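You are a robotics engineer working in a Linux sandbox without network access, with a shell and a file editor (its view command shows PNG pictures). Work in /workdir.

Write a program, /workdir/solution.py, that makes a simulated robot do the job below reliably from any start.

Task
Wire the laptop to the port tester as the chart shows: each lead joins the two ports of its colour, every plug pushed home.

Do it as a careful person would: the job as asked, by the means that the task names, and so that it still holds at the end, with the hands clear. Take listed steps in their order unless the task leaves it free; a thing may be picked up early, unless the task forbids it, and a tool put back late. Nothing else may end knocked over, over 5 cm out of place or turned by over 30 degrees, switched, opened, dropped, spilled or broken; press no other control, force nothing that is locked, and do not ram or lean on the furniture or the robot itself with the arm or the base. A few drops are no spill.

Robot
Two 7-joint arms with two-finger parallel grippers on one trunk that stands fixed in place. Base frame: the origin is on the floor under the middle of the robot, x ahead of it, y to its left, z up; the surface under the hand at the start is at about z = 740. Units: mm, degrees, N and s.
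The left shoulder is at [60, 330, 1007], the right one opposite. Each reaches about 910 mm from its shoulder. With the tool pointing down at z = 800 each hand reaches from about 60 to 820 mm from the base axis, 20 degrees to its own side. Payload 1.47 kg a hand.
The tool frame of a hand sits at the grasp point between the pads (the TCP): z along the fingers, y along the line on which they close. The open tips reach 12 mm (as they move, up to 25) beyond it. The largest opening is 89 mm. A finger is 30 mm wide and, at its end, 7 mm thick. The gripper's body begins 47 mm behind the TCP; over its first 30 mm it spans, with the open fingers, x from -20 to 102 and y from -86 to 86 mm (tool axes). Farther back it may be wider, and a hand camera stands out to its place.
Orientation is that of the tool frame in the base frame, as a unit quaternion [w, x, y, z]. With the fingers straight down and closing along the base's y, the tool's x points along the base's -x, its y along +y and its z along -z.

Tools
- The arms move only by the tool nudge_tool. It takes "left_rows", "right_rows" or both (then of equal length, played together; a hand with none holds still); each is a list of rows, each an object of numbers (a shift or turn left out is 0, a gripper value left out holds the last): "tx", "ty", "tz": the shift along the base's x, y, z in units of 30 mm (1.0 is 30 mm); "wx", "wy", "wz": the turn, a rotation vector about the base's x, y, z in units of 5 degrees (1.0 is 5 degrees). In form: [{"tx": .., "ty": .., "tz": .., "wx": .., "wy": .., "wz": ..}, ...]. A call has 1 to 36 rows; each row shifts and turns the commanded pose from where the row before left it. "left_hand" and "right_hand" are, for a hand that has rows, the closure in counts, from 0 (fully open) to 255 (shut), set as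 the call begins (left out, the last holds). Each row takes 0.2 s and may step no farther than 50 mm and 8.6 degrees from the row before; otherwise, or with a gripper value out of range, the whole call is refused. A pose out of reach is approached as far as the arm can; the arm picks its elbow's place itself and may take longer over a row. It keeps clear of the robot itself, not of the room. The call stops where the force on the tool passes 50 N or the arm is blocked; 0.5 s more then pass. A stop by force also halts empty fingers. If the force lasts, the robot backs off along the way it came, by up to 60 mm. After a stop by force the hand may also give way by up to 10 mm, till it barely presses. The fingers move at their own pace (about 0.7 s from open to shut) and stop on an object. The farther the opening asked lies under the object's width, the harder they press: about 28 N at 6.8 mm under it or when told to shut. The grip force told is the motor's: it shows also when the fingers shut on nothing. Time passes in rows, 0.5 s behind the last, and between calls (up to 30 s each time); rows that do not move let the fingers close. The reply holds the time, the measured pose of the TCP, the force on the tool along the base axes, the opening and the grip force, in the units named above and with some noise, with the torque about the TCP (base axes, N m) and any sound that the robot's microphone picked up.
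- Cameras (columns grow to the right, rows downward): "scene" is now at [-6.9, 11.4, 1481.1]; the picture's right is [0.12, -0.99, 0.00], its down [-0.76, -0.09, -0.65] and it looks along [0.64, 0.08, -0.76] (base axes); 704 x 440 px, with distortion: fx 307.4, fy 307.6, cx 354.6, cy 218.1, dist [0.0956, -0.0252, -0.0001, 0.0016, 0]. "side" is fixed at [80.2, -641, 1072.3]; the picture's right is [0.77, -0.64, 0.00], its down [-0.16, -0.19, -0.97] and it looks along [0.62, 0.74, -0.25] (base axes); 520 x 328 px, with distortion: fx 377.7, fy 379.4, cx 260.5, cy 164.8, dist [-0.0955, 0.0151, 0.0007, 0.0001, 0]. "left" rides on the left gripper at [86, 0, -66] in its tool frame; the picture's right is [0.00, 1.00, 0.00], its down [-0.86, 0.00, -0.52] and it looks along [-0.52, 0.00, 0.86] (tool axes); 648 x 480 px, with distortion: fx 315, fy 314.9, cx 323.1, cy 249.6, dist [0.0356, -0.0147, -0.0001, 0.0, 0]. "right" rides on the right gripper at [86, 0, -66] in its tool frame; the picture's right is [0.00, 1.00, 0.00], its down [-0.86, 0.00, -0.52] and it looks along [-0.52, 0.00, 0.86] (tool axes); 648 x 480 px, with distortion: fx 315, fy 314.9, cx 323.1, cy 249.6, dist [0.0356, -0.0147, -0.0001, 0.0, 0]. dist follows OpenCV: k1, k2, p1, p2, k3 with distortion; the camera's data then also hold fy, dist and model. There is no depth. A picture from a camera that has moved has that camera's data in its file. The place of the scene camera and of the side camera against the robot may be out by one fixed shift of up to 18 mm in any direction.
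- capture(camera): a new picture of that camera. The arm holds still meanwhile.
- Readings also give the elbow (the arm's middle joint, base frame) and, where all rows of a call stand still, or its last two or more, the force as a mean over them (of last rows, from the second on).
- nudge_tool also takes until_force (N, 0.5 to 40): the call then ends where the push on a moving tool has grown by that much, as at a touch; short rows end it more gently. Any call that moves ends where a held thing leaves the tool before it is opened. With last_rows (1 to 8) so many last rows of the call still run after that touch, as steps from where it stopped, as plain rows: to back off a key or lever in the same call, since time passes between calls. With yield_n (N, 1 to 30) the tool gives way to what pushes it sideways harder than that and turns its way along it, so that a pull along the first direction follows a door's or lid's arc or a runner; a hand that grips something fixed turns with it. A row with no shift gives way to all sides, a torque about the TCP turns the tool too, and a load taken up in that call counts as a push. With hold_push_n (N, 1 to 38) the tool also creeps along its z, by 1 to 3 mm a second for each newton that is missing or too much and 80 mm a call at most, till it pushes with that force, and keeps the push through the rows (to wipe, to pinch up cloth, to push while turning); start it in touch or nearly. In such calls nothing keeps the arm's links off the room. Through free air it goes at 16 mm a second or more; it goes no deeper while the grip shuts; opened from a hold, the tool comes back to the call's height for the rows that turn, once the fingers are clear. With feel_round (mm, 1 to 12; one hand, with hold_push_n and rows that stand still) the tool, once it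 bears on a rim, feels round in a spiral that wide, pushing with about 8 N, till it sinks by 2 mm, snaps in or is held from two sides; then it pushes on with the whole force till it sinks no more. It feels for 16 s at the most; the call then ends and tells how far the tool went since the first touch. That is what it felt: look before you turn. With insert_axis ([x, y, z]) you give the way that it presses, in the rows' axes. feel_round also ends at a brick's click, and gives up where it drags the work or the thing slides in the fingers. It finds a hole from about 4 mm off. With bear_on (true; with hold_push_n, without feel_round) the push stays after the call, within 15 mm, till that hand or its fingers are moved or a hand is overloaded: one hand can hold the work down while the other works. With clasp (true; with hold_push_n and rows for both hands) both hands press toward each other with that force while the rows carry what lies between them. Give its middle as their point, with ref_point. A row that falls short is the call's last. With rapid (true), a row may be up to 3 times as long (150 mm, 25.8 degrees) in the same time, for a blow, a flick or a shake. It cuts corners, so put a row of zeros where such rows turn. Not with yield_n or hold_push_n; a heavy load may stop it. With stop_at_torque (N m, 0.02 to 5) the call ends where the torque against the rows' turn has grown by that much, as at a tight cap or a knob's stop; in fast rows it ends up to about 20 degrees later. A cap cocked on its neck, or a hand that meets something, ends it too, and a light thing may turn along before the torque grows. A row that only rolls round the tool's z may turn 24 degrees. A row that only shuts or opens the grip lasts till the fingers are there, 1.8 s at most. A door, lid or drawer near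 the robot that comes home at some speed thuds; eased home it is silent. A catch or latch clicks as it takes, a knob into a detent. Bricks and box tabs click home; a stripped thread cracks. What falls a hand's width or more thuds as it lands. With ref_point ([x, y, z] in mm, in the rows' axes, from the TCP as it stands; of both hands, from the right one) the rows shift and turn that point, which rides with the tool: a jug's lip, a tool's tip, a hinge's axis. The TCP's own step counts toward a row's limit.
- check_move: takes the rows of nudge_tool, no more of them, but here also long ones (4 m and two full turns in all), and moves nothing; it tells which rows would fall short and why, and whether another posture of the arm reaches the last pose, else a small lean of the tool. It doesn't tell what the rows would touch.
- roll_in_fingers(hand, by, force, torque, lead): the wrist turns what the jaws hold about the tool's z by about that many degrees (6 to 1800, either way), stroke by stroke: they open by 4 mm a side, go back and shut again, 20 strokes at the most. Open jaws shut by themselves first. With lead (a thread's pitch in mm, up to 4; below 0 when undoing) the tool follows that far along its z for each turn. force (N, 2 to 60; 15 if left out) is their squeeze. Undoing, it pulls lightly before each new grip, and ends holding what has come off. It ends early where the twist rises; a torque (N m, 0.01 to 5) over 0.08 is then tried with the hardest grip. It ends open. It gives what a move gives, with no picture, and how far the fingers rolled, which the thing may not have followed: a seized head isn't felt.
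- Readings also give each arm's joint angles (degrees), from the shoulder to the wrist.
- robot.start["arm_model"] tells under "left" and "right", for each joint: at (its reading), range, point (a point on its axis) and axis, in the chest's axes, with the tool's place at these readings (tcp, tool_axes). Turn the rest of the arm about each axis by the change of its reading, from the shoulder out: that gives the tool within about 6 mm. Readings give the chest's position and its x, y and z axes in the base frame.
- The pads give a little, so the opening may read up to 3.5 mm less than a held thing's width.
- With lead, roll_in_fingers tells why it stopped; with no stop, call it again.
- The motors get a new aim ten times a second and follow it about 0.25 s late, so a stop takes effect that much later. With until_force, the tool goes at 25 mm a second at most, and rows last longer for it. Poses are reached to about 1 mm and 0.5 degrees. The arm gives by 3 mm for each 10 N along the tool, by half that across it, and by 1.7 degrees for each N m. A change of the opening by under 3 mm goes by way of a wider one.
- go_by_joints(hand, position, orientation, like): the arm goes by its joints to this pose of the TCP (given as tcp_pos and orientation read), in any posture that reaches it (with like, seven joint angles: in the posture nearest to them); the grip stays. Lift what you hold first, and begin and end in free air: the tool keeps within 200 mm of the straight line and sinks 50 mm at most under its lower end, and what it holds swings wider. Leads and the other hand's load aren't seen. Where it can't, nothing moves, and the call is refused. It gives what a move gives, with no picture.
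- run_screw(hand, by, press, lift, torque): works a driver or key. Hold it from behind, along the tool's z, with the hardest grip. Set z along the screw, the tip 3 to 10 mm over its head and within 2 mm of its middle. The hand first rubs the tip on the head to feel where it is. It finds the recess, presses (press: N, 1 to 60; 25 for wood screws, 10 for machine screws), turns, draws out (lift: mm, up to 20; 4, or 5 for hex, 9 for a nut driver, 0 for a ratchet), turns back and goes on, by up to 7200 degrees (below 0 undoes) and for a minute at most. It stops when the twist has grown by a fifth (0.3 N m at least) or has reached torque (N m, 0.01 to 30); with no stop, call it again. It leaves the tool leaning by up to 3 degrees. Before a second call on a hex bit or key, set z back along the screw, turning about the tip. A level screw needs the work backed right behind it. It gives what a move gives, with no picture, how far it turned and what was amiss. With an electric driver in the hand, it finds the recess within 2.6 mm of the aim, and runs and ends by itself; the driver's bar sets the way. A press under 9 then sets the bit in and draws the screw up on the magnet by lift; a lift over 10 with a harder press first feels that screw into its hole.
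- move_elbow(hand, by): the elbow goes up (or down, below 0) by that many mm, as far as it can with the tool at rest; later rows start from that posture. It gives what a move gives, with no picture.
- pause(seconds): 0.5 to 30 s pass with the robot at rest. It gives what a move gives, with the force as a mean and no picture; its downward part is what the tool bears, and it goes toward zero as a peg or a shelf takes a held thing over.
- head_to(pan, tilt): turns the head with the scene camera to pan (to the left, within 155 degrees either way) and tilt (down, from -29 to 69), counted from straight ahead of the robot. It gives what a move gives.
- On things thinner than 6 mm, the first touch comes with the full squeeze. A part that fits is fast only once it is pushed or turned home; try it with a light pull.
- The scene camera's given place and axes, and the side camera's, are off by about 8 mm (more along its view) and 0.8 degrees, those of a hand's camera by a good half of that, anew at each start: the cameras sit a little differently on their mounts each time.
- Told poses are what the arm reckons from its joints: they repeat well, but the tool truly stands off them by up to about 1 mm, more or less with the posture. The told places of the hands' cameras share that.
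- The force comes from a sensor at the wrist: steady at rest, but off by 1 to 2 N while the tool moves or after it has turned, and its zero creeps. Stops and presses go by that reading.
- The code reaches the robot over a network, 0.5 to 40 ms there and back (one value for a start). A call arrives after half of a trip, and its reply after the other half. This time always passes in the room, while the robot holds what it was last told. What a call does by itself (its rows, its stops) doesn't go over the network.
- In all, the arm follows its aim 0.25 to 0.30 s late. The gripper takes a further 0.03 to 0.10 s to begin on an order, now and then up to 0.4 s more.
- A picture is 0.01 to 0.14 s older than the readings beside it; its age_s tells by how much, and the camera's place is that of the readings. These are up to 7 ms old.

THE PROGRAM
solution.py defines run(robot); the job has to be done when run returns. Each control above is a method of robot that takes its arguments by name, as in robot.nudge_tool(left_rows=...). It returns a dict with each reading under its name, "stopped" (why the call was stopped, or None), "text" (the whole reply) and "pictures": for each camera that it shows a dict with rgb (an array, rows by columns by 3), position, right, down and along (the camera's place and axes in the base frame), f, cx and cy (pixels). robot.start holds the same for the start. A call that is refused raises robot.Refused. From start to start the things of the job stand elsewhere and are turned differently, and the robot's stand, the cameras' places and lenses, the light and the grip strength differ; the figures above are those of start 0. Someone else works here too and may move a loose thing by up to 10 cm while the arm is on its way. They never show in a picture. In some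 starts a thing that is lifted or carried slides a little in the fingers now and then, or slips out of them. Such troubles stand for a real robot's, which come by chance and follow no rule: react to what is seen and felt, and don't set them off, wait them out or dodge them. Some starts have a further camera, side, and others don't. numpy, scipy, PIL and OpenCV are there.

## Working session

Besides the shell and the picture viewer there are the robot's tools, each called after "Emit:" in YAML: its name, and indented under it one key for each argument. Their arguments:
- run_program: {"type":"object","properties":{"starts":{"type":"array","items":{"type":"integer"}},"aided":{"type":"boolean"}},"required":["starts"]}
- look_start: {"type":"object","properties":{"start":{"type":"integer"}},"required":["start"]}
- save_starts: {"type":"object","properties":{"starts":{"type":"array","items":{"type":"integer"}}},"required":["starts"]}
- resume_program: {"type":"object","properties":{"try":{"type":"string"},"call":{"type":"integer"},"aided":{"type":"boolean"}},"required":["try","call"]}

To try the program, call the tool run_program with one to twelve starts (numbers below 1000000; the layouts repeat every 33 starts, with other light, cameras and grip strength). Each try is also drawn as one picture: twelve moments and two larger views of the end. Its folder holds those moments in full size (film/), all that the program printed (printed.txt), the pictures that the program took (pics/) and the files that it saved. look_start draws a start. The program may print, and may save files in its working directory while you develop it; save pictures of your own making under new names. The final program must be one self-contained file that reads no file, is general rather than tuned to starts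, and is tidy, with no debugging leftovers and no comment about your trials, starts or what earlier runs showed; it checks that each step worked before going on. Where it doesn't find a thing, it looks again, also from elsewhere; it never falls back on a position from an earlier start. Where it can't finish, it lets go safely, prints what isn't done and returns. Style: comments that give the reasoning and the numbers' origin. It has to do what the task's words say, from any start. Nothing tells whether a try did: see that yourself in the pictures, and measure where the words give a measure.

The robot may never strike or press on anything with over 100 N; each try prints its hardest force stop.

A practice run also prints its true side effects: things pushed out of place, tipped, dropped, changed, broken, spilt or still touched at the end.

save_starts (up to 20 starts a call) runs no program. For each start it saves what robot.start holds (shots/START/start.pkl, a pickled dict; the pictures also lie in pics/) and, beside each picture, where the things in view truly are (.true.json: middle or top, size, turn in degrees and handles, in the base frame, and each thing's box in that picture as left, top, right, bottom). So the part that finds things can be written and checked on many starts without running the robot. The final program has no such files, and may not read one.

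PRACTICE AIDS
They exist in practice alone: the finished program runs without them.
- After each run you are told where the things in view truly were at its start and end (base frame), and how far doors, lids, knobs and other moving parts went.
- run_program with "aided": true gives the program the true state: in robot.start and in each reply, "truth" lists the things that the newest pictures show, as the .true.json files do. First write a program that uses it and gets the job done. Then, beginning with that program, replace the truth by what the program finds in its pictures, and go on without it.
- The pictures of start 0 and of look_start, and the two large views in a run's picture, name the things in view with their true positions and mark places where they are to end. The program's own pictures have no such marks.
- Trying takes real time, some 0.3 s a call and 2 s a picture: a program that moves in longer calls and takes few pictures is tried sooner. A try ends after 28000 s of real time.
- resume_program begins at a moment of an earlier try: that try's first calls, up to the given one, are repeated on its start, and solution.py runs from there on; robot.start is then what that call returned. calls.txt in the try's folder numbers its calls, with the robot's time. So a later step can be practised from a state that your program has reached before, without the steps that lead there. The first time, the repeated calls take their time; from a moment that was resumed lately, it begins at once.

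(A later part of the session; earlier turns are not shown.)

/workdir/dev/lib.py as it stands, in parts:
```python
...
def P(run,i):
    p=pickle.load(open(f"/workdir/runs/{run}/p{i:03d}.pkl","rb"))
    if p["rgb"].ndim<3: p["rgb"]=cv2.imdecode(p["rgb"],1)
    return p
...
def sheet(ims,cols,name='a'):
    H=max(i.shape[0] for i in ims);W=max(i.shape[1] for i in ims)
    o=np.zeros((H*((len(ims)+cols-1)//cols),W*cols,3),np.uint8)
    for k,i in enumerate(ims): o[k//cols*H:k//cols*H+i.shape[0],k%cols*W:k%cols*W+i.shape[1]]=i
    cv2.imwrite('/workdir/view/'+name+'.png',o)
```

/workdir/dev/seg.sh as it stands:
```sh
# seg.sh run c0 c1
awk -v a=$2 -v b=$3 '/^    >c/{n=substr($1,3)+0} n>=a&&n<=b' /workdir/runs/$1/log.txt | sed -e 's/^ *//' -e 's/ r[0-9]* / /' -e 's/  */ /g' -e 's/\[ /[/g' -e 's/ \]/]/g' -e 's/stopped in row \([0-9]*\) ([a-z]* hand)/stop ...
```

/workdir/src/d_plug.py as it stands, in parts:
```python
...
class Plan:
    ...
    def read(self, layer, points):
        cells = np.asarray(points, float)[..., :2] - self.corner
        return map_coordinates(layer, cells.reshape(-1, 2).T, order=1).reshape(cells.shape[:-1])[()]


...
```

```bash
cd /workdir && cat src/e_arm.py src/z_debug.py; ls dev runs | head -100; cat dev/lib.py dev/br.py dev/ly.py dev/rs.py
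```

```text
# ----------------------------------------------------------------------------------------------
# Moving
# ----------------------------------------------------------------------------------------------

class Arm:
    """One arm with its camera. Rows are relative, so it keeps track of the commanded pose."""

    def __init__(self, body, name):
        self.body, self.name = body, name
        self.side = 1.0 if name == "left" else -1.0
        start = body.robot.start
        self.shoulder = np.add(start["arm_model"][name]["point"][0], start["chest position"])
        self.mount, self.cast, self.rig = np.zeros(6), np.ones(3), None
        self.aim, self.aim_axes = self.place, self.axes
        self.width = self.held = None  # of what it holds: the opening, and a plug's pose in the hand frame

    def read(self, what):
        return self.body.reading[f"{self.name}_{what}"]

    @property
    def place(self):
        return np.array(self.read("tcp_pos"), float)

    @property
    def axes(self):
        return Rotation.from_quat(np.roll(self.read("orientation"), -1)).as_matrix()

    @property
    def opening(self):
        return self.read("grip_width")

    @property
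    def holding(self):
        return self.width is not None and abs(self.opening - self.width) < 1.5

    @property
    def lean(self):
        return np.degrees(np.arcsin(-self.aim_axes[2, 0]))

    @property
    def heading(self):
        return self.wound(heading_of(self.aim_axes[:, 1]) - 90.0, self.aim, self.read("joint angles")[6])

    def wound(self, heading, place, wrist=0.0):
        """heading plus the whole turns that bring the last joint nearest to the angle wrist.

        That joint is at 0 when the hand heads for its own shoulder. Headings counted this way can
        be blended straight: the joint then never has to pass its stops at 175 degrees.
        """
        middle = heading_of(place - self.shoulder) + self.side * (180.0 + wrist)
        return middle + wrap(heading - middle)

    def slack(self, place):
        """How far from stretched the arm is with the fingers down at place (links from arm_model)."""
        offset = np.asarray(place, float) - self.shoulder
        return 648.0 - np.hypot(np.hypot(offset[..., 0], offset[..., 1]) - 76.0, offset[..., 2] + 247.0)

    def within(self, place, margin=10.0):
        """place, drawn toward the shoulder as far as needed to be in reach."""
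        inward = -toward(heading_of(place - self.shoulder))
        return next(place + d * inward for d in np.arange(0.0, 900.0, 4.0) if self.slack(place + d * inward) > margin)

    def bearable(self, heading, place, limit=150.0):
        """The wound heading, cut to what the last joint can do without the elbow swinging out."""
        middle = heading_of(place - self.shoulder) + self.side * 180.0
        return np.clip(heading, middle - limit, middle + limit)

    def wrist_limit(self, place):
        """Near the last joint's stop the robot swings the elbow out. That is harmless while the upper
        arm leans ahead; where it stands upright, the swing runs on into the shoulder's stop."""
        upright = np.interp(place[2] - self.shoulder[2], (-237, -171, -107, -17, 93), (350, 402, 445, 480, 492))
        return np.interp(np.linalg.norm((place - self.shoulder)[:2]) - upright, (10, 60), (150, 200))

    def route(self, stops, step=40.0, ramp=2):
        """Poses, one a row, through stops of (place, heading[, lean]), easing in and out over ramp rows."""
        knots = np.array([(*self.aim, self.heading, self.lean)]
                         + [(*s[0], self.bearable(s[1], s[0], self.wrist_limit(s[0])), s[2] if len(s) > 2 else 0.0) for s in stops])
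        legs = np.diff(knots, axis=0)
        rows = np.maximum(np.linalg.norm(legs[:, :3], axis=1) / step, np.linalg.norm(legs[:, 3:], axis=1) / 7.8)
        marks = np.r_[0.0, np.cumsum(rows + 1e-6)]
        pace = np.zeros(0)
        while pace.sum() < marks[-1]:
            index = np.arange(len(pace) + 1)
            pace = np.minimum((np.minimum(index, index[::-1]) + 0.7) / ramp, 1.0)
        along = marks[-1] * np.cumsum(pace) / pace.sum()
        poses = np.stack([np.interp(along, marks, column) for column in knots.T], 1)
        return [(pose[:3], tool_axes(pose[3], pose[4])) for pose in poses]

    def go(self, *stops, step=40.0, ramp=2, **options):
        return self.body.play({self: self.route(stops, step, ramp)}, **options)

    def shift(self, by, step=40.0, **options):
        """Move straight, in even rows, without turning."""
        count = max(1, int(np.ceil(np.linalg.norm(by) / step)))
        poses = [(self.aim + np.multiply(by, i / count), self.aim_axes) for i in range(1, count + 1)]
        return self.body.play({self: poses}, **options)

    def grip(self, opening):
        return self.shift(np.zeros(3), opening=opening, rest=1)

    def unwind(self, place, heading):
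        """Go to a pose in the plain posture: elbow up, last joint on the near side of its stops."""
        azimuth = heading_of(place - self.shoulder)
        like = [-self.side * azimuth, 10.0, 0.0, 110.0, 0.0, 60.0, self.side * (heading - azimuth) - 180.0]
        orientation = np.roll(Rotation.from_matrix(tool_axes(heading)).as_quat(), 1)
        self.body.reading = self.body.robot.go_by_joints(
            hand=self.name, position=list(map(float, place)), orientation=list(map(float, orientation)),
            like=list(map(float, np.clip(like, -175, 175))))
        self.aim, self.aim_axes = self.place, self.axes
        note("unwind", self.name, self.place - place, self.read("joint angles"), self.body.reading["stopped"])

    def look(self):
        picture = self.body.robot.capture(camera=self.name)["pictures"][self.name]
        return keep(self, View(picture, self.place, self.opening, self.mount, self.cast))


class Body:
    """The robot with its newest readings."""

    def __init__(self, robot):
        self.robot, self.reading = robot, robot.start
        self.told = ""
        self.arms = [Arm(self, "left"), Arm(self, "right")]

    def play(self, routes, opening=None, rest=0, **options):
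        """Run each arm's poses together; rest adds still rows. True if nothing stopped them."""
        count = max(map(len, routes.values())) + rest
        self.told = ""
        for first in range(0, count, 36):
            call, paths = dict(options), {}
            for arm, poses in routes.items():
                path = paths[arm] = [(arm.aim, arm.aim_axes)]
                path += [poses[min(i, len(poses) - 1)] for i in range(first, min(first + 36, count))]
                call[f"{arm.name}_rows"] = [row_between(a, b) for a, b in zip(path, path[1:])]
                if opening is not None:
                    call[f"{arm.name}_hand"] = int(np.clip(round((88.9 - opening) * 255 / 88.9), 0, 255))
            self.reading = self.robot.nudge_tool(**call)
            self.told += self.reading["text"]
            stopped = bool(self.reading["stopped"])
            for arm, path in paths.items():
                arm.aim, arm.aim_axes = path[-1]
                off = Rotation.from_matrix(arm.axes @ arm.aim_axes.T).as_rotvec(degrees=True)
                trace(arm, off, options)
                astray = np.linalg.norm(arm.place - arm.aim) > 4.0 or np.linalg.norm(off) > 2.0
                stopped |= astray
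                # A stop or a row out of reach moves the robot's own aim to where the tool is.
                # Otherwise the reading scatters round the aim, and only nudges our copy of it.
                trust = 1.0 if self.reading["stopped"] or astray else 0.25
                arm.aim = arm.aim + trust * (arm.place - arm.aim)
                arm.aim_axes = Rotation.from_rotvec(trust * off, degrees=True).as_matrix() @ arm.aim_axes
            if stopped:
                return False
        return True


def row_between(a, b):
    shift = (b[0] - a[0]) / 30.0
    spin = Rotation.from_matrix(b[1] @ a[1].T).as_rotvec(degrees=True)
    spin *= min(1.0, 8.5 / max(np.linalg.norm(spin), 1e-9)) / 5.0
    return dict(zip(("tx", "ty", "tz", "wx", "wy", "wz"), map(float, (*shift, *spin))))



import pickle, time, os, traceback
np.set_printoptions(suppress=True, precision=2, linewidth=200)
_T0=time.time(); _N=[0]; _C=[0]; _L=open('log.txt','w'); _B=[None]; _J=[None]
def _p(*a): print(*a,file=_L,flush=True)
def note(*a): _p('#',*[round(float(x),2) if isinstance(x,(float,np.floating)) else x for x in a])
def _state():
    j=_J[0]
    return dict(home=sorted(j.home),twisted={k:bool(v) for k,v in j.twisted.items()},arms=[None if a.rig is None else (a.mount.tolist(),a.cast.tolist(),[*a.rig.origin.tolist(),a.rig.heading]) for a in j.arms],call=_C[0])
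def keep(arm,view):
    _N[0]+=1
    pickle.dump(dict(view.picture,rgb=cv2.imencode('.png',view.picture['rgb'])[1],mount=arm.mount,cast=arm.cast,opening=arm.opening,arm=arm.name,tcp=arm.place,rig=None if arm.rig is None else (*arm.rig.origin,arm.rig.heading),truth=_B[0],state=_state(),held=arm.held and (arm.held.colour,arm.held.pose)),open('p%03d.pkl'%_N[0],'wb'))
    _p('  pic p%03d'%_N[0],arm.name)
    return view
def trace(arm,off,options):
    r=arm.body.reading
    _p('    >c%d t%.0f r%.0f'%(_C[0],r['clock'],time.time()-_T0),arm.name[0],arm.aim.round(1),'h%.0f'%arm.heading,'e',(arm.place-arm.aim).round(1),off.round(1),'F',arm.read('contact_force'),'w',arm.opening,np.round(arm.read('joint angles')).astype(int),r['text'].split('head pan')[1].partition('\n')[2].replace('\n',' | ').replace('the force on the tool changed by as much as was asked; the commanded pose now lies on the row\'s line, as far along as the tool got','touch')[:400])
class _Count:
    def __init__(s,r): s._r=r
    def __getattr__(s,k):
        v=getattr(s._r,k)
        if k in('start','Refused'): return v
        def f(**kw):
            _C[0]+=1; r=v(**kw)
            if k=='capture': _B[0]=r.get('truth')
            return r
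        return f
_RESUME=None
_ready=Job.get_ready
def _get_ready(j):
    _J[0]=j
    if not _RESUME: return _ready(j)
    for a,(m,c,r) in zip(j.arms,_RESUME['arms']): a.mount,a.cast,a.rig=np.array(m),np.array(c),Rig(*r)
    j.rig=Rig(*np.mean([r for _,_,r in _RESUME['arms']],0)); j.home|=set(map(tuple,_RESUME['home'])); j.twisted=_RESUME['twisted']; _C[0]=_RESUME['call']
Job.get_ready=_get_ready
_run=run
def run(robot):
    try: _run(_Count(robot))
    except Exception: _p(traceback.format_exc()); raise
dev:
all.py
base.py
br.py
e1.py
e2.py
e3.py
e4.py
e5.py
g1.py
g2.py
g3.py
g4.py
g5.py
g6.py
h1.py
h2.py
h3.py
kin.py
last.sh
lay.py
lay.txt
lg.sh
lib.py
ly.py
mk.sh
mont.py
rs.py
seg.sh
src_011
sub.py
t1.py
t2.py
t3.py
t4.py
t5.py
top.py
tr.py

runs:
002_start1
004_start0
005_start0
006_start0
007_start0
007_start22
007_start32
007_start7
008_start6
008_start9
009_start9
010_start6
011_start1
011_start22
011_start3
011_start6
011_start8
011_start9
012_start12
012_start17
012_start2
012_start22
012_start24
012_start3
012_start5
012_start9
import glob,pickle,sys,os
for _f in sorted(glob.glob('/workdir/src/[a-y]*.py')): exec(compile(open(_f).read(),_f,'exec'))
np.set_printoptions(suppress=True, precision=2, linewidth=200)
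def note(*a): print('  #',*[round(float(x),2) if isinstance(x,(float,np.floating)) else x for x in a])
def P(run,i):
    p=pickle.load(open(f"/workdir/runs/{run}/p{i:03d}.pkl","rb"))
    if p["rgb"].ndim<3: p["rgb"]=cv2.imdecode(p["rgb"],1)
    return p
def V(run,i):
    p=P(run,i); v=View(p,p["tcp"],p["opening"],p["mount"],p["cast"]); v.rig=Rig(*p["rig"]) if p["rig"] else None; return v
def draw(view,plugs,r=55,sc=3,like=None):
    c=view.project(plugs[0].middle); 
    M=np.array([[sc,0,-(c[0]-r)*sc],[0,sc,-(c[1]-r)*sc]])
    src=view.picture['rgb'][:,:,::-1] if like is None else cv2.cvtColor((view.likeness(like)*200).astype(np.uint8),cv2.COLOR_GRAY2BGR)
    im=cv2.warpAffine(np.ascontiguousarray(src),M,(int(2*r*sc),int(2*r*sc)),flags=cv2.INTER_CUBIC)
    for p,col in zip(plugs,[(255,255,0),(255,0,255),(0,0,0)]*3):
        uv=(view.project(p.at(p.outline()))-c+r)*sc
        cv2.polylines(im,[cv2.convexHull((uv*16).astype(np.int32))],True,col,1,cv2.LINE_AA,4)
        t=(view.project(p.tip)-c+r)*sc; cv2.circle(im,tuple(t.astype(int)),2,col,-1)
    cv2.putText(im,'%.2f'%plugs[0].quality,(2,12),0,.4,(0,0,255),1)
    return im
def sheet(ims,cols,name='a'):
    H=max(i.shape[0] for i in ims);W=max(i.shape[1] for i in ims)
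    o=np.zeros((H*((len(ims)+cols-1)//cols),W*cols,3),np.uint8)
    for k,i in enumerate(ims): o[k//cols*H:k//cols*H+i.shape[0],k%cols*W:k%cols*W+i.shape[1]]=i
    cv2.imwrite('/workdir/view/'+name+'.png',o)
import sys,re,glob
# brief: one line per attempt
for run in sorted(sum([glob.glob('/workdir/runs/'+a) for a in sys.argv[1:] if a[0]!='-'],[])):
    print('==',run.split('/')[-1]); out=[]; pic=0; call=0; ok=True
    for l in open(run+'/log.txt'):
        w=l.split()
        if l.startswith('  pic'): pic=int(w[1][1:])
        elif l.startswith('    >c'):
            call=int(w[0][2:])
            if out:
                if 'passed its limit' in l: out[-1]+=' FORCE@c%d'%call
                if 'thud' in l: out[-1]+=' THUD@c%d'%call
                if 'left the' in l or 'slid' in l or 'slip' in l: out[-1]+=' SLIP@c%d'%call
        elif l.startswith('# JOB'): out.append('p%d c%d %s %s %s%s'%(pic,call,w[2][0],w[3],w[4][0].upper(),'' if w[5]=='plug' else ' '+' '.join(w[5:])))
        elif l.startswith('# cover'): out.append(re.sub("[(){}',]",'',l[2:].strip()))
        elif not l.startswith('#'): out.append('ERR '+l.rstrip())
        elif not out: pass
        elif w[1]=='grasp': out[-1]+=' t%s w%s'%(w[4],w[6])
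        elif w[1]=='close':
            n=list(map(float,re.findall(r'-?[\d.]+',l)))
            if len(n)>6: out[-1]+=' z%.1f r%.0f/%.0f q%.2f'%(n[2],n[9],n[10],n[11])
        elif w[1]=='inhand': out[-1]+=' h(%.1f,%.0f)'%(float(w[2]),float(w[3]))+('MOVED' if abs(float(w[2]))>1.3 or abs(float(w[3]))>7 else '')
        elif w[1]=='lay': out[-1]+=' lay%.0f'%float(w[2])
        elif w[1]=='set': out[-1]+=' SETDOWN'
        elif w[1]=='contact': out[-1]+=' in%.0f'%(float(w[7])-float(w[5]))
        elif w[1]=='pushed': out[-1]+=' s%.1f%s'%(float(w[5]),'' if w[6]=='True' else ' NOSNAP')
        elif w[1].isupper(): out[-1]+=' '+l[2:].strip()[:60]
    last=None
    for o in out:
        o=o.replace('SETBACK it is no longer where it was seen','GONE').replace("the fingers don't hold what they should",'grip')
        key=' '.join(o.split()[2:])
        if key==last: print('"',end=''); continue
        last=key
        if '-a' in sys.argv or re.search('[A-Z]{3}',o): print('\n'+o,end='')
        elif o[0]=='p': print(' | ok',*o.split()[2:5],end='')
    print()
exec(open('/workdir/dev/lib.py').read())
import re
rows=[]
for run in sorted(sum([glob.glob('/workdir/runs/'+a) for a in sys.argv[1:]],[])):
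    L=open(run+'/log.txt').read().split('\n'); run=run.split('/')[-1]; lay=None; rig=None
    for l in L:
        w=l.split()
        if l.startswith('  pic'): pic=int(w[1][1:])
        if l.startswith('# JOB'):
            col=w[3]; arm=w[2][0]; rig=rig or Rig(*P(run,pic)['rig'])
        if l.startswith('# lay '): lay=list(map(float,re.findall(r'-?[\d.]+',l)))
        if l.startswith('# set down') or l.startswith('# SETB'): lay=None
        if l.startswith('# survey') and lay:
            m=re.search(col+r'\((-?\d+),(-?\d+),h(-?\d+)',l); port=rig.port('tester',col)
            s='%-6s %s %3s:%-3d head%4.0f run%4.0f plan(%4.0f,%4.0f)'%(col,arm,run[9:],pic,lay[4],lay[5],lay[1]-port[0],lay[2]-port[1])
            if m:
                x,y,h=map(float,m.groups()); t=np.array([x,y,0])+23*toward(h)-port; s+=' got(%4.0f,%4.0f) h%.0f'%(t[0],t[1],h)
            rows.append((arm,lay[5],s)); lay=None
for r in sorted(rows): print(r[2])
# rs.py run pic [extra.py]: build solution.py to resume after that picture
import sys,pickle,os
s=pickle.load(open('/workdir/runs/%s/p%03d.pkl'%(sys.argv[1],int(sys.argv[2])),'rb'))['state']
os.system('sh /workdir/dev/mk.sh')
open('/workdir/solution.py','a').write('\n_RESUME=%r\n'%s+''.join(open(f).read() for f in sys.argv[3:]))
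print('call',s['call'],len(s['home']),'home')
```

```bash
cd /workdir && python dev/br.py '012_*'; python dev/ly.py '012_*'; cat dev/top.py dev/t5.py dev/sub.py
```

```text
== 012_start12
 | ok l yellow T
p24 c67 l yellow L GONE
p31 c81 l yellow L GONE
p38 c95 l yellow L GONE
p45 c109 r yellow L GONE
p52 c123 l yellow L CABLE GONE
p59 c138 l yellow L CABLE GONE
p66 c152 l yellow L CABLE GONE
p73 c166 l yellow L CABLE GONE
p80 c181 l yellow L GONE
p87 c195 l yellow L CABLE GONE
p94 c210 l yellow L CABLE GONE
p101 c225 l yellow L GONE | ok l purple T | ok l purple L | ok l blue T
p126 c309 l blue L CABLE t0.1 w2.8 SETDOWN | ok l blue L | ok l white T | ok l white L | ok r red T | ok l red L
p162 c444 l yellow L GONE | ok l green T
p175 c483 r green L GONE
p182 c497 r green L GONE
== 012_start17
 | ok l green T
p24 c67 r green L z0.0 r-1/-0 q0.99 t0.0 w10.8 h(1.2,4) h(1.6,1)MOVED in8 s-1.8 | ok l white T | ok l white L | ok l purple T | ok r purple L | ok r yellow T
p60 c204 l yellow L GONE
p67 c218 l yellow L GONE
p74 c233 l yellow L CABLE GONE
p81 c247 l yellow L GONE
p88 c261 l yellow L CABLE GONE
p95 c275 l yellow L CABLE GONE
p102 c290 l yellow L GONE
p109 c304 l yellow L CABLE GONE
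p116 c318 l yellow L GONE
p123 c332 l yellow L GONE | ok l blue T | ok l blue L | ok r red T | ok r red L | ok r orange T | ok r orange L
p166 c483 l yellow L GONE
p173 c499 l yellow L CABLE GONE
p180 c513 l yellow L CABLE GONE
== 012_start2
 | ok r purple T | ok r purple L
p30 c88 r green T z0.7 r-0/0 q1.00 t-0.69 w10.8 h(-0.2,0) lay12 h(3.2,5)MOVED in8 s-1.1 | ok r green L
p42 c134 l white T z0.0 r-1/-2 q1.00 t-0.5 w16.0 h(1.4,-1)MOVED lay4 h(0.0,0) in4 s-1.0
p48 c158 l white L z0.0 r0/-1 q0.84 t-0.2 w16.0 SETDOWN
p52 c174 r white L z0.0 r6/6 q0.97 t-0.2 w16.0 h(-1.4,-7)MOVED h(0.0,0) in4 s-0.6 | ok r yellow T
p64 c221 l yellow L GONE
p71 c235 l yellow L GONE
p78 c250 l yellow L GONE
p85 c264 l yellow L CABLE GONE
p92 c278 l yellow L CABLE GONE
p99 c292 l yellow L GONE
p106 c306 l yellow L CABLE GONE
p113 c321 l yellow L CABLE GONE
p120 c335 l yellow L GONE
p127 c349 l yellow L GONE | ok l blue T | ok l blue L | ok r red T | ok r red L | ok r orange T | ok r orange L
p170 c499 l yellow L CABLE GONE
p177 c514 l yellow L CABLE GONE
== 012_start22
 | ok r green T | ok r green L | ok r purple T | ok r purple L | ok r white T
p48 c160 l white L z0.0 r3/4 q0.83 t0.2 w16.1 SETDOWN
p52 c176 r white L z0.0 r-0/-1 q0.86 t-0.3 w16.1 h(1.4,2)MOVED h(0.0,-2) in0 s-1.4 | ok r yellow T | ok r yellow L | ok r blue T | ok r blue L | ok r red T | ok r red L | ok r orange T | ok r orange L
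== 012_start24
 | ok l purple T
p24 c67 r purple L z0.0 r2/0 q0.96 t-0.2 w20.0 h(-0.2,-3) h(-0.2,-5) in2 s6.6 NOSNAP h(0.0,-3) in1 s5.7 NOSNAP HELD it doesn't go in SETDOWN
p31 c97 r purple L z0.0 r1/-0 q0.96 t-0.2 w20.0 h(0.4,-1) h(0.4,-4) in3 JAM 5.13 s4.2 NOSNAP HELD stopped on the way SETDOWN
p37 c123 r purple L z0.2 r2/-0 q0.94 t-0.26 w20.0 h(-0.2,-2) h(-0.2,-5) in0 s6.3 NOSNAP HELD stopped on the way SETDOWN
p43 c147 r purple L CABLE t-0.1 w3.2 SETDOWN
p49 c167 r purple L z0.0 r1/-1 q0.96 t-0.1 w20.0 h(0.4,-1) h(0.2,-4) in2 s5.6 NOSNAP h(0.4,-4) in3 JAM 4.52 s4.3 NOSNAP HELD stopped on the way SETDOWN
p56 c199 r purple L CABLE t-0.1 w3.2 SETDOWN
p62 c219 r purple L CABLE t0.2 w3.2 SETDOWN
p68 c239 r purple L CABLE t0.1 w3.6 SETDOWN
p74 c259 r purple L CABLE GONE
p81 c273 r purple L CABLE GONE
p88 c287 r purple L CABLE GONE
p95 c301 r purple L CABLE GONE
p102 c316 r purple L CABLE GONE
p109 c330 r purple L CABLE GONE | ok l blue T | ok l blue L | ok l green T | ok r green L | ok l white T | ok l white L
p158 c493 r purple L CABLE t4.6 w13.6 SETBACK a finger has landed on something | ok r red T | ok l red L | ok r orange T | ok r orange L
== 012_start3

p18 c43 r purple T z0.2 r0/1 q0.98 t-0.43 w19.9 h(-0.6,-3) lay5 h(-0.2,-3) in5 JAM 2.43 s-1.1 NOSNAP h(0.0,-2) in4 JAM 2.43 s-0.7 NOSNAP HELD it doesn't go in SETDOWN | ok r purple T | ok r purple L | ok r green T
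p43 c148 r green L GONE
p50 c162 r green L GONE
p57 c176 r green L GONE
p64 c191 r green L GONE
p71 c205 r green L CABLE GONE
p78 c219 r green L CABLE GONE
p85 c234 r green L CABLE GONE
p92 c248 r green L CABLE GONE
p99 c262 r green L CABLE GONE
p106 c277 r green L CABLE GONE
p113 c291 r green L GONE
p120 c305 r green L GONE | ok l white T
p133 c345 l white L z0.0 r-0/3 q0.75 t-0.1 w16.0 SETDOWN
p137 c361 r white L z0.0 r6/6 q0.92 t0.0 w16.0 h(-1.8,-9)MOVED h(0.2,4) in1 s-1.5
p143 c384 r green L GONE
p150 c398 l blue T z0.0 r2/2 q0.96 t0.0 w14.8 h(-0.2,-5) lay4 h(0.0,-5) in6 JAM 2.19 s-0.3
p156 c424 l blue L GONE
p163 c438 l blue L CABLE GONE
p170 c452 l blue L CABLE t0.1 w2.7 SETDOWN
p174 c469 l blue L CABLE GONE | ok r red T
== 012_start5

p18 c43 r yellow T z0.0 r-1/-0 q0.95 t0.1 w12.0 h(1.8,1)MOVED lay4 h(0.4,0) in6 s-1.6 | ok l yellow L | ok l purple T | ok l purple L | ok l blue T | ok l blue L | ok l white T | ok r white L | ok r red T | ok l red L | ok r orange T | ok r orange L | ok l green T | ok r green L
== 012_start9

p18 c43 r white T z0.0 r-0/-1 q1.00 t0.0 w15.8 h(3.0,12)MOVED lay5 h(-2.6,-10)MOVED in3 s-0.5 | ok r white L | ok r red T | ok l red L | ok r yellow T
p48 c157 l yellow L GONE
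p55 c171 l yellow L CABLE GONE
p62 c186 l yellow L CABLE GONE
p69 c200 l yellow L GONE
p76 c214 l yellow L CABLE GONE
p83 c228 l yellow L CABLE GONE
p90 c243 l yellow L CABLE GONE
p97 c257 l yellow L CABLE GONE
p104 c271 l yellow L GONE | ok r orange T | ok r orange L
p123 c330 l yellow L CABLE GONE
p130 c345 l yellow L GONE | ok l purple T | ok l purple L | ok l blue T | ok l blue L
p163 c453 l yellow L GONE
p170 c468 l yellow L GONE
p177 c482 l yellow L GONE
p184 c497 l yellow L GONE
blue   l   2:140 head   9 run -89 plan( -41, 270) got( -76, 210) h53
blue   l  17:136 head  19 run -89 plan( -41, 271) got( -59, 228) h52
green  l  17:24  head  13 run -83 plan( -69, 269) got(-129, 255) h87
blue   l   9:155 head  17 run -77 plan( -97, 263) got(-129, 206) h66
green  l  24:138 head  12 run -77 plan( -97, 263) got(-142, 241) h82
purple l   9:143 head  31 run -77 plan( -97, 263) got( -87, 240) h66
white  l   2:48  head  11 run -77 plan( -97, 263) got(-104, 230) h63
white  l   3:133 head  11 run -77 plan( -97, 264) got(-102, 233) h63
white  l  24:152 head  21 run -77 plan( -97, 263) got(-102, 239) h69
blue   l   3:156 head   6 run -75 plan(-106, 262) got( -34,   9) h2
green  l   5:96  head  17 run -73 plan(-116, 258) got(-148, 248) h92
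white  l  17:36  head  21 run -73 plan(-115, 259) got( -99, 233) h62
blue   l  24:126 head  15 run -71 plan(-124, 255) got(-125, 226) h73
purple l  17:48  head  63 run  63 plan(-159,-240) got(-173,-236) h267
blue   l   5:48  head  67 run  67 plan(-142,-249) got(-178,-235) h267
green  l  12:175 head  69 run  69 plan(-132,-252) got( -34, -26) h352
white  l   5:60  head  75 run  75 plan(-106,-261) got(-107,-261) h282
blue   l  12:126 head  77 run  77 plan( -96,-263) got( -38,-242) h306
purple l   5:36  head  77 run  77 plan( -97,-264) got( -82,-246) h297
purple l  12:114 head  77 run  77 plan( -96,-263) got( -90,-237) h297
purple l  24:24  head  77 run  77 plan( -97,-264) got( -83,-240) h299
white  l  12:144 head  77 run  77 plan( -96,-263) got( -88,-262) h287
yellow l  12:24  head  83 run  83 plan( -68,-268) got(-217,   3) h166
blue   r  22:76  head -89 run -89 plan( -40, 269) got(-125, 246) h81
white  r  22:48  head -89 run -89 plan( -40, 269) got( -40, 234) h49
yellow r  22:64  head -85 run -85 plan( -59, 268) got(-120, 251) h85
green  r  22:24  head -81 run -81 plan( -78, 266) got( -78, 231) h61
green  r   3:43  head -79 run -79 plan( -87, 266) got( -34, -21) h358
green  r   2:36  head -75 run -75 plan(-106, 261) got(-166, 245) h96
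purple r  22:36  head -67 run -67 plan(-141, 248) got(-162, 233) h89
red    r   9:36  head -67 run -67 plan(-141, 248) got(-142, 242) h85
red    r   3:190 head -65 run -65 plan(-150, 245) got(-151, 246) h87
red    r  24:175 head -63 run -63 plan(-158, 240) got(-156, 247) h93
red    r   5:72  head -61 run -61 plan(-168, 236) got(-157, 238) h85
red    r  22:88  head -59 run -59 plan(-175, 231) got(-181, 239) h97
yellow r  17:60  head  -8 run  67 plan(-142,-248) got(-216,  20) h166
orange r  24:187 head -33 run  69 plan(-133,-252) got(-142,-244) h276
red    r  12:156 head -17 run  73 plan(-114,-258) got(-119,-239) h287
purple r   2:24  head -16 run  75 plan(-106,-261) got(-102,-234) h297
purple r   3:31  head -16 run  75 plan(-106,-260) got( -72,-197) h320
yellow r   2:64  head -21 run  75 plan(-106,-261) got(-102,   8) h9
orange r   2:164 head -46 run  77 plan( -97,-263) got(-101,-249) h286
orange r   5:84  head -28 run  77 plan( -98,-264) got(-101,-239) h293
orange r   9:117 head -34 run  77 plan( -97,-263) got(-101,-238) h291
orange r  17:160 head -34 run  77 plan( -96,-262) got(-103,-252) h285
orange r  22:100 head -57 run  77 plan( -97,-264) got(-103,-252) h286
red    r  17:148 head -29 run  77 plan( -96,-262) got( -57, -10) h-11
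white  r   9:24  head -15 run  77 plan( -97,-263) got( -93,-246) h291
red    r   2:152 head -41 run  81 plan( -79,-267) got( -84,-230) h292
yellow r   9:48  head -11 run  81 plan( -78,-267) got(-104, -13) h8
yellow r   5:24  head  -7 run  83 plan( -69,-268) got(-164,-250) h264
exec(open('/workdir/dev/lib.py').read())
# top.py [cols=2] run:lastpic,lastpic ...   (lastpic = right picture of a survey)
ims=[]; args=sys.argv[1:]; cols=2
if args[0].isdigit(): cols=int(args.pop(0))
for a in args:
    run,ids=a.split(':')
    for i in map(int,ids.split(',')):
        l,r=V(run,i-1),V(run,i); s=1.3*cols/2
        x,y=np.meshgrid(np.arange(110,-240,-s),np.arange(480,-440,-s),indexing='ij')
        pts=r.rig.at(np.stack([x,y,x*0+3],-1))
        A,B=[flatten(v.picture['rgb'],v.project(pts).astype(np.float32))[:,:,::-1] for v in(l,r)]
        im=np.ascontiguousarray(np.where((y>0)[...,None],A,B)); cv2.putText(im,'%s p%d'%(run[9:],i),(2,14),0,.5,(0,255,255)); im[:,-2:]=0; ims.append(im)
sheet(ims,cols)
exec(open('/workdir/dev/lib.py').read())
import time,types
def fake(run,ids,home,wide=False):
    st=pickle.load(open('/workdir/shots/0/start.pkl','rb'))
    j=Job(types.SimpleNamespace(start=st)); vs=[V(run,i) for i in ids]
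    j.rig=vs[0].rig; j.home|=set(home)
    for a in j.arms: a.rig=j.rig
    j.twisted={c: not j.serves(j.looper(c),'laptop',c) for c in KINDS}
    x,y,_=j.rig.origin
    j.table=Table(j.rig,j.home,(x-235,x+(330 if wide else 120)),(y-520,y+600))
    for v in vs:
        j.table.add(v)
        for c in filter(j.next_row,KINDS): j.table.spot_plugs(v,c)
    print(["%s(%.0f,%.0f,h%.0f q%.2f c%.2f)" % (p.colour, *p.middle[:2], p.heading, p.quality, p.crowding) for p in j.table.plugs])
    if wide: j.crossings=j.table.crossings()
    return j
if __name__=='__main__':
  for run in('011_start3','011_start8'):
    t0=time.time(); j=fake(run,(17,18,19,20),[],True); print(time.time()-t0); t0=time.time()
    j.choose(); print(time.time()-t0)
  # stereo from a survey and a close view of one arm
  for run,a,b,c in(('011_start3',97,96,'purple'),('011_start3',91,90,'purple'),('011_start8',97,95,'green'),('011_start8',21,19,'purple'),('011_start8',37,35,'white')):
    vs=[V(run,a),V(run,b)]; t0=time.time()
    t=Table(vs[0].rig,set(),*[(x-130,x+130) for x in vs[0].place[:2]]); t.locate_plugs(vs,c); print([(p.pose,p.quality) for p in t.plugs],time.time()-t0)
def sub(f,a,b):
    f='/workdir/src/'+[x for x in __import__('os').listdir('/workdir/src') if x.startswith(f)][0]
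    s=open(f).read(); assert a in s,(f,a); open(f,'w').write(s.replace(a,b,1))
```

View /workdir/start0/pics/000_scene.png

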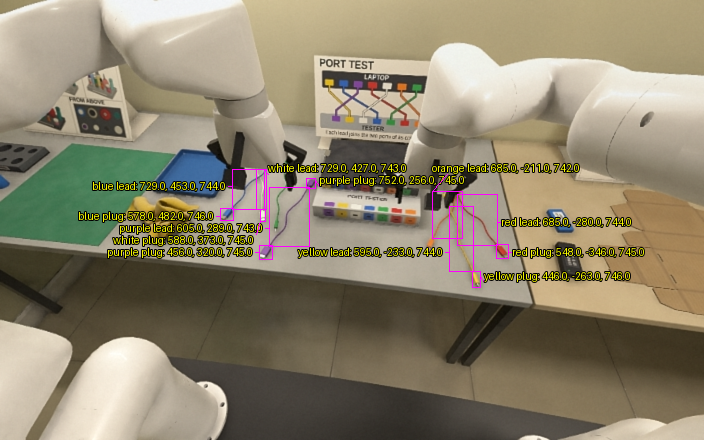

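```bash
cd /workdir && wc -l dev/lay.txt; grep -E 'yellow|green|blue' dev/lay.txt | cut -c1-130 | head -60; grep -n -A48 'def lay_spot\|def lay_out' dev/src_011/g_job.py | cut -c1-170 | head -90
```

```text
429 dev/lay.txt
   ('blue plug', (578.0, 482.0, 746.0)) [15.0, 13.0, 49.0] -101.0 90 [740.0, 753.0]
   ('blue plug', (879.0, 422.0, 746.0)) [15.0, 13.0, 49.0] -101.0 90 [740.0, 753.0]
   ('yellow plug', (446.0, -263.0, 746.0)) [12.0, 12.0, 46.0] -79.0 90 [738.0, 754.0]
   ('yellow plug', (744.0, -203.0, 747.0)) [12.0, 12.0, 46.0] -78.0 88 [738.0, 755.0]
   leads ['blue lead', 'orange lead', 'purple lead', 'red lead', 'white lead', 'yellow lead']
   ('blue plug', (606.0, 322.0, 746.0)) [15.0, 13.0, 49.0] -90.0 90 [740.0, 753.0]
   ('blue plug', (913.0, 319.0, 746.0)) [15.0, 13.0, 49.0] -90.0 90 [740.0, 753.0]
   ('yellow plug', (564.0, -366.0, 746.0)) [12.0, 12.0, 46.0] -84.0 90 [740.0, 752.0]
   ('yellow plug', (866.0, -337.0, 746.0)) [12.0, 12.0, 46.0] -84.0 90 [740.0, 752.0]
   leads ['blue lead', 'orange lead', 'purple lead', 'red lead', 'white lead', 'yellow lead']
   ('blue plug', (536.0, 346.0, 746.0)) [15.0, 13.0, 49.0] -89.0 90 [740.0, 753.0]
   ('blue plug', (843.0, 351.0, 746.0)) [15.0, 13.0, 49.0] -89.0 90 [740.0, 753.0]
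   ('yellow plug', (531.0, -390.0, 746.0)) [12.0, 12.0, 46.0] -98.0 90 [740.0, 752.0]
   ('yellow plug', (832.0, -431.0, 746.0)) [12.0, 12.0, 46.0] -98.0 90 [740.0, 752.0]
   leads ['blue lead', 'orange lead', 'purple lead', 'red lead', 'white lead', 'yellow lead']
   ('blue plug', (563.0, 377.0, 746.0)) [15.0, 13.0, 49.0] -104.0 90 [740.0, 753.0]
   ('blue plug', (861.0, 301.0, 746.0)) [15.0, 13.0, 49.0] -104.0 90 [740.0, 753.0]
   ('yellow plug', (498.0, -427.0, 746.0)) [12.0, 12.0, 46.0] -76.0 90 [740.0, 752.0]
   ('yellow plug', (793.0, -354.0, 746.0)) [12.0, 12.0, 46.0] -76.0 90 [740.0, 752.0]
   leads ['blue lead', 'orange lead', 'purple lead', 'red lead', 'white lead', 'yellow lead']
   ('blue plug', (470.0, 299.0, 746.0)) [15.0, 13.0, 49.0] -94.0 90 [740.0, 753.0]
   ('blue plug', (776.0, 278.0, 746.0)) [15.0, 13.0, 49.0] -94.0 90 [740.0, 753.0]
   ('yellow plug', (479.0, -272.0, 746.0)) [12.0, 12.0, 46.0] -104.0 90 [739.0, 753.0]
   ('yellow plug', (769.0, -356.0, 746.0)) [12.0, 12.0, 46.0] -101.0 90 [738.0, 753.0]
   leads ['blue lead', 'orange lead', 'purple lead', 'red lead', 'white lead', 'yellow lead']
   ('blue plug', (542.0, 402.0, 747.0)) [15.0, 13.0, 49.0] -79.0 90 [740.0, 753.0]
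   ('blue plug', (843.0, 461.0, 746.0)) [15.0, 13.0, 49.0] -78.0 90 [740.0, 753.0]
   ('yellow plug', (598.0, -278.0, 746.0)) [12.0, 12.0, 46.0] -100.0 90 [738.0, 754.0]
   ('yellow plug', (900.0, -314.0, 746.0)) [12.0, 12.0, 46.0] -97.0 90 [739.0, 753.0]
   leads ['blue lead', 'orange lead', 'purple lead', 'red lead', 'white lead', 'yellow lead']
   ('blue plug', (569.0, 257.0, 746.0)) [15.0, 13.0, 49.0] -91.0 90 [740.0, 753.0]
   ('blue plug', (876.0, 251.0, 746.0)) [15.0, 13.0, 49.0] -91.0 90 [740.0, 753.0]
   ('yellow plug', (523.0, -325.0, 746.0)) [12.0, 12.0, 46.0] -86.0 90 [740.0, 752.0]
   ('yellow plug', (826.0, -306.0, 746.0)) [12.0, 12.0, 46.0] -86.0 90 [740.0, 752.0]
   leads ['blue lead', 'orange lead', 'purple lead', 'red lead', 'white lead', 'yellow lead']
   ('blue plug', (526.0, 525.0, 746.0)) [15.0, 13.0, 49.0] -108.0 90 [740.0, 753.0]
   ('blue plug', (818.0, 431.0, 746.0)) [15.0, 13.0, 49.0] -108.0 90 [740.0, 753.0]
   ('yellow plug', (543.0, -125.0, 746.0)) [12.0, 12.0, 46.0] -102.0 90 [740.0, 752.0]
   ('yellow plug', (840.0, -188.0, 746.0)) [12.0, 12.0, 46.0] -102.0 90 [740.0, 752.0]
   leads ['blue lead', 'orange lead', 'purple lead', 'red lead', 'white lead', 'yellow lead']
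   ('blue plug', (543.0, 488.0, 746.0)) [15.0, 13.0, 49.0] -92.0 90 [740.0, 753.0]
   ('blue plug', (850.0, 478.0, 746.0)) [15.0, 13.0, 49.0] -92.0 90 [740.0, 753.0]
   ('yellow plug', (514.0, -189.0, 746.0)) [12.0, 12.0, 46.0] -96.0 90 [740.0, 752.0]
   ('yellow plug', (816.0, -222.0, 746.0)) [12.0, 12.0, 46.0] -96.0 90 [740.0, 752.0]
   leads ['blue lead', 'orange lead', 'purple lead', 'red lead', 'white lead', 'yellow lead']
   ('blue plug', (555.0, 425.0, 746.0)) [15.0, 13.0, 49.0] -98.0 90 [740.0, 753.0]
   ('blue plug', (860.0, 384.0, 746.0)) [15.0, 13.0, 49.0] -98.0 90 [740.0, 753.0]
   ('yellow plug', (498.0, -287.0, 746.0)) [12.0, 12.0, 46.0] -92.0 90 [740.0, 752.0]
   ('yellow plug', (796.0, -337.0, 746.0)) [12.0, 12.0, 46.0] -97.0 90 [740.0, 752.0]
   leads ['blue lead', 'orange lead', 'purple lead', 'red lead', 'white lead', 'yellow lead']
   ('blue plug', (472.0, 415.0, 746.0)) [15.0, 13.0, 49.0] -87.0 90 [740.0, 753.0]
   ('blue plug', (777.0, 443.0, 746.0)) [15.0, 13.0, 49.0] -81.0 90 [740.0, 753.0]
   ('yellow plug', (472.0, -351.0, 746.0)) [12.0, 12.0, 46.0] -88.0 90 [740.0, 752.0]
   ('yellow plug', (773.0, -310.0, 746.0)) [12.0, 12.0, 46.0] -81.0 90 [740.0, 752.0]
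   leads ['blue lead', 'orange lead', 'purple lead', 'red lead', 'white lead', 'yellow lead']
   ('blue plug', (461.0, 355.0, 746.0)) [15.0, 13.0, 49.0] -104.0 90 [740.0, 753.0]
   ('blue plug', (750.0, 255.0, 747.0)) [15.0, 13.0, 49.0] -118.0 88 [740.0, 754.0]
   ('yellow plug', (599.0, -404.0, 746.0)) [12.0, 12.0, 46.0] -77.0 90 [740.0, 752.0]
   ('yellow plug', (894.0, -334.0, 746.0)) [12.0, 12.0, 46.0] -77.0 90 [740.0, 752.0]
   leads ['blue lead', 'orange lead', 'purple lead', 'red lead', 'white lead', 'yellow lead']
194:    def lay_spot(self, arm, colour):
195-        table = self.table
196-        anchor = np.r_[anchor_of(self.rig, {("tester", colour)}, colour)[:2], table.z]
197-        runs, spans = np.meshgrid(np.arange(-89.0, 90.0, 2.0), np.arange(150.0, 276.0, 12.5))
198-        tips = anchor - spans[..., None] * toward(runs)
199-        headings = arm.bearable(runs, tips + 80 * toward(runs), 145)
200-        room = table.room(colour)
201-        free = np.min([table.read(room, tips + back * toward(runs)) for back in (0, 20, 40, 60)], 0)
202-        cost = 2 * np.maximum(45 - free, 0) + 0.4 * (275 - spans) + 0.05 * abs(headings - runs)
203-        cost += 0.02 * np.maximum(110 - table.read(table.inward, tips), 0) ** 1.8
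204-        for plug in table.plugs:
205-            if plug.colour != colour:
206-                gaps = [np.linalg.norm(tips + part * (anchor - 70 * self.rig.axes[:, 0] - tips) - plug.middle, axis=2)
207-                        for part in np.linspace(0.2, 1, 15)]
208-                cost += np.maximum(50 - np.min(gaps, 0), 0)
209-        cost += 3 * np.maximum(-arm.slack(tips + HANG_BACK * toward(headings) + HANG * UP), 0)
210-        takers = [a for a in self.arms if self.serves(a, "laptop", colour)]
211-        cost += 40 * (np.max([a.slack(tips + 25 * toward(runs) + 25 * UP) for a in takers], 0) < 25)
212-        best = np.unravel_index(cost.argmin(), cost.shape)
213-        note("lay", cost[best], tips[best], headings[best], runs[best], spans[best], free[best])
214-        return tips[best], headings[best], runs[best]
215-
216:    def lay_out(self, arm, colour):
217-        tip, last, run = self.lay_spot(arm, colour)
218-        first = arm.heading
219-        y = self.rig.local(arm.aim - 60 * toward(first))[1]
220-        top = arm.within(self.rig.at((-115, np.sign(y) * max(abs(y), 215) if abs(y) > 120 else y, HANG + 65)), 15)
221-        self.carry(arm, (arm.aim + 60 * UP, first), (top, arm.bearable(first, top)), step=25, ramp=4)
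222-
223-        def hand(along, height):
224-            return arm.within(tip + along * toward(run) + HANG_BACK * toward(last) + height * UP, 3)
225-
226-        self.carry(arm, (hand(-20, HANG + 45), last), ramp=5.4)
227-        end = arm.rig.port("tester", colour) - 55 * arm.rig.axes[:, 0] + 75 * UP
228-        self.carry(arm, (hand(-20, HANG + 10), last), (hand(90, HANG - 27), last), (hand(170, HANG - 97), 0.7 * last), (end, 0.0), step=22)
229-        return tip
230-
231-    def insert(self, arm, row, colour):
232-        kind, rig = KINDS[colour], arm.rig
233-        ahead = rig.axes[:, 0]
234-        goal = seated(rig, row, colour).middle - tool_axes(rig.heading) @ arm.offset
235-        before = goal - 32 * ahead
236-        anchor = anchor_of(rig, self.home, colour)
237-        if anchor is not None:
238-            out = (arm.aim - anchor)[:2]
239-            lifted = np.r_[anchor[:2] + out * min(1.0, 195 / np.linalg.norm(out)), rig.origin[2] + OVER_LOOPS]
240-            via = rig.at((-70, rig.local((anchor + goal) / 2)[1], OVER_LOOPS + 10))
241-            above = np.r_[before[:2], rig.origin[2] + OVER_LOOPS - 5]
242-            self.carry(arm, (arm.aim + 20 * UP, arm.heading), (arm.within(lifted), arm.heading), (via, 0.4 * arm.heading),
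243-                       (above, rig.heading), (before, rig.heading), rest=2)
244-        else:
245-            self.carry(arm, (before, rig.heading), rest=2)
246-        arm.look()
247-        self.carry(arm, (goal - (kind.tip + 3) * ahead, rig.heading))
248-        arm.shift((kind.tip + 9) * ahead, step=1.5, until_force=6)
249-        told = self.body.told
250-        short = (goal - arm.place) @ ahead
251-        note("contact", row, colour, "short", short, "tip", kind.tip, "off", arm.place - goal)
252-        if short > kind.tip - 2.5:
253-            arm.shift(np.zeros(3), rest=2, hold_push_n=20, feel_round=3, insert_axis=list(map(float, ahead)))
254-        else:
255-            arm.shift((short + 14) * ahead, step=1.5, until_force=16)
256-        told += self.body.told
257-        short = (goal - arm.place) @ ahead
258-        note("pushed", row, colour, "short", short, "snap" in told, "off", arm.place - goal)
259-        arm.shift(arm.place - arm.aim - 0.5 * ahead)
260-        if "snap" not in told and short > 1.5:
261-            arm.look()
262-            arm.shift(-25 * ahead)
263-            return False
264-        arm.grip(kind.width + 7)
```

```bash
cd /workdir && cat dev/tr.py; grep -n 'pic p' runs/012_start24/log.txt | tail -8; python dev/tr.py 012_start24 white 148 150 152 154 156 158 160 162 166 170 174 2>&1 | cut -c1-200
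```

```text
import sys,pickle,numpy as np
run,col=sys.argv[1:3]
for i in sys.argv[3:]:
    p=pickle.load(open(f'/workdir/runs/{run}/p{int(i):03d}.pkl','rb'))
    print(i,p['tcp'],[(t['centre'],t.get('yaw'),t.get('size')) for t in p['truth'] or [] if t['name'].startswith(col+' plug')])
855:  pic p189 right
862:  pic p190 right
865:  pic p191 right
877:  pic p192 left
879:  pic p193 left
882:  pic p194 right
886:  pic p195 left
887:  pic p196 right
148 [518.6 384.3 874.9] [([823.0, 218.0, 745.0], -99.0, [16.0, 10.0, 45.0]), ([542.0, 323.0, 745.0], -116.0, [16.0, 10.0, 45.0])]
150 [556.2  30.4 788.3] [([501.0, 251.0, 745.0], -26.0, [16.0, 10.0, 45.0]), ([564.0, 31.0, 767.0], 90.0, [16.0, 10.0, 45.0])]
152 [ 580.4 -241.2 1001.5] [([500.0, 251.0, 745.0], -21.0, [16.0, 10.0, 45.0]), ([597.0, 31.0, 766.0], 90.0, [16.0, 10.0, 45.0])]
154 [475.5 311.2 875.9] [([500.0, 251.0, 745.0], -21.0, [16.0, 10.0, 45.0]), ([597.0, 31.0, 766.0], 90.0, [16.0, 10.0, 45.0])]
156 [638.  -32.2 827. ] [([645.0, -32.0, 806.0], -89.0, [16.0, 10.0, 45.0]), ([596.0, 31.0, 766.0], 90.0, [16.0, 10.0, 45.0])]
158 [ 580.2 -242.2 1001.2] [([676.0, -32.0, 806.0], -90.0, [16.0, 10.0, 45.0]), ([596.0, 31.0, 766.0], 90.0, [16.0, 10.0, 45.0])]
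160 [454.2  61.6 875.7] [([676.0, -32.0, 806.0], -90.0, [16.0, 10.0, 45.0]), ([596.0, 31.0, 766.0], 90.0, [16.0, 10.0, 45.0])]
162 [617.3  56.5 875.3] [([676.0, -32.0, 806.0], -90.0, [16.0, 10.0, 45.0]), ([596.0, 31.0, 766.0], 90.0, [16.0, 10.0, 45.0])]
166 [ 660.1  245.2 1000.2] [([676.0, -32.0, 806.0], -90.0, [16.0, 10.0, 45.0]), ([540.0, 14.0, 750.0], 19.0, [16.0, 10.0, 45.0])]
170 [ 760.2 -335.4  875.6] [([676.0, -32.0, 806.0], -90.0, [16.0, 10.0, 45.0]), ([540.0, 14.0, 750.0], 19.0, [16.0, 10.0, 45.0])]
174 [ 579.4  218.3 1000.1] [([676.0, -32.0, 806.0], -90.0, [16.0, 10.0, 45.0]), ([540.0, 14.0, 750.0], 19.0, [16.0, 10.0, 45.0])]
```

```bash
cd /workdir && sh dev/seg.sh 012_start24 493 512 190; cat > /tmp/a.py <<'E'
exec(open('/workdir/dev/lib.py').read())
ims=[P('012_start24',i)['rgb'][:,:,::-1] for i in (162,163,192,193)]
sheet(ims,2)
E
python /tmp/a.py
```

```text
>c493 t977 l [579.5 218.9 1000.2] h180 e [0.4 1.1 0.1] [0.1 0.1 0.1] F [5.7, -6.5, -5.4] w 0.0 [12 11 0 98 0 71 12] 
>c493 t977 r [580.3 -241.1 1000.2] h-180 e [-0.1 -1.1 1.] [0. 0. -0.1] F [3.3, -0.7, 2.7] w 0.0 [12 10 -3 99 1 71 9] 
pic p157 left
pic p158 right
# survey purple(562,-112,h253 q0.62 c0.01) yellow(547,-333,h188 q0.99 c0.00) red(451,-269,h173 q1.00 c0.00) orange(461,-175,h158 q0.96 c0.00)
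# options purple/l/c 85.3 purple/r/c 83.4 yellow/r/p 97.3 red/r/p 83.8 orange/l/p 105.3 orange/r/p 104.6 {'yellow': 8.0, 'red': 0.0, 'orange': 18.0}
# JOB right purple laptop CABLE
>c496 t981 l [400. 560. 1020.] h160 e [-0.4 1.1 -0.1] [0.2 0.1 0.3] F [5.8, -6.8, -5.6] w 0.0 [-8 -14 -24 122 -6 71 -48] 
>c497 t984 r [532.5 17.1 875.2] h-120 e [0.3 0.3 0.5] [-0. -0.2 -0.3] F [2.7, -0.7, 2.2] w 24.8 [26 28 12 96 -7 57 -19] 
pic p159 right
>c499 t986 r [454.2 61.6 875.2] h-120 e [-0. -0. 0.5] [-0. -0.2 -0.4] F [2.8, -0.9, 2.0] w 24.8 [31 22 15 104 -7 54 -10] 
pic p160 right
# close [547.3 46.18 0.] -30.99 86.97
>c501 t989 r [571.3 -20.7 875.2] h-31 e [0.8 -0.5 0.3] [-0.1 -0.1 0.1] F [1.0, -0.2, 1.0] w 24.8 [10 32 26 92 -16 60 -108] 
pic p161 right
>c503 t991 r [617.6 56.4 875.2] h-31 e [-0.3 0.1 0.1] [-0.1 -0.1 0.] F [1.0, -0.1, 0.9] w 24.8 [22 50 24 61 -19 72 -106] 
pic p162 right
# close [532.09 102.89 0.] -120.21 123.07
>c505 t994 r [543.3 32.7 875.2] h-120 e [-0.2 0.3 0.1] [0.1 -0.2 -0.2] F [2.6, -0.8, 1.8] w 24.8 [30 31 9 91 -5 59 -20] 
pic p163 right
>c507 t996 r [465.5 78. 875.2] h-120 e [-0.6 1.1 0.8] [0.1 -0.2 -0.] F [2.5, -0.7, 1.7] w 24.8 [36 25 11 99 -6 56 -11] 
pic p164 right
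# close [534.02 51.86 0.] -209.76 112.07
>c509 t1000 r [534. 51.9 774.8] h-210 e [0.2 -0.7 0.5] [0.1 -0. -0.1] F [4.6, -0.6, 3.4] w 13.6 [42 40 -4 93 4 47 66] 
>c510 t1002 r [534.1 51.7 761.9] h-210 e [0.6 0.3 8.5] [-0. -0.4 -0.1] F [1.9, -0.1, 2.1] w 13.6 [42 41 -4 93 4 46 66] stop8: touch
>c511 t1003 r [534.7 52. 771.9] h-210 e [-0.1 -0.4 -0.4] [-0.1 0.4 0.1] F [2.0, -0.5, 1.3] w 13.6 [42 41 -4 92 4 47 66] 
# grasp purple touched 4.6 w 13.6
# SETBACK a finger has landed on something
pic p165 right
```

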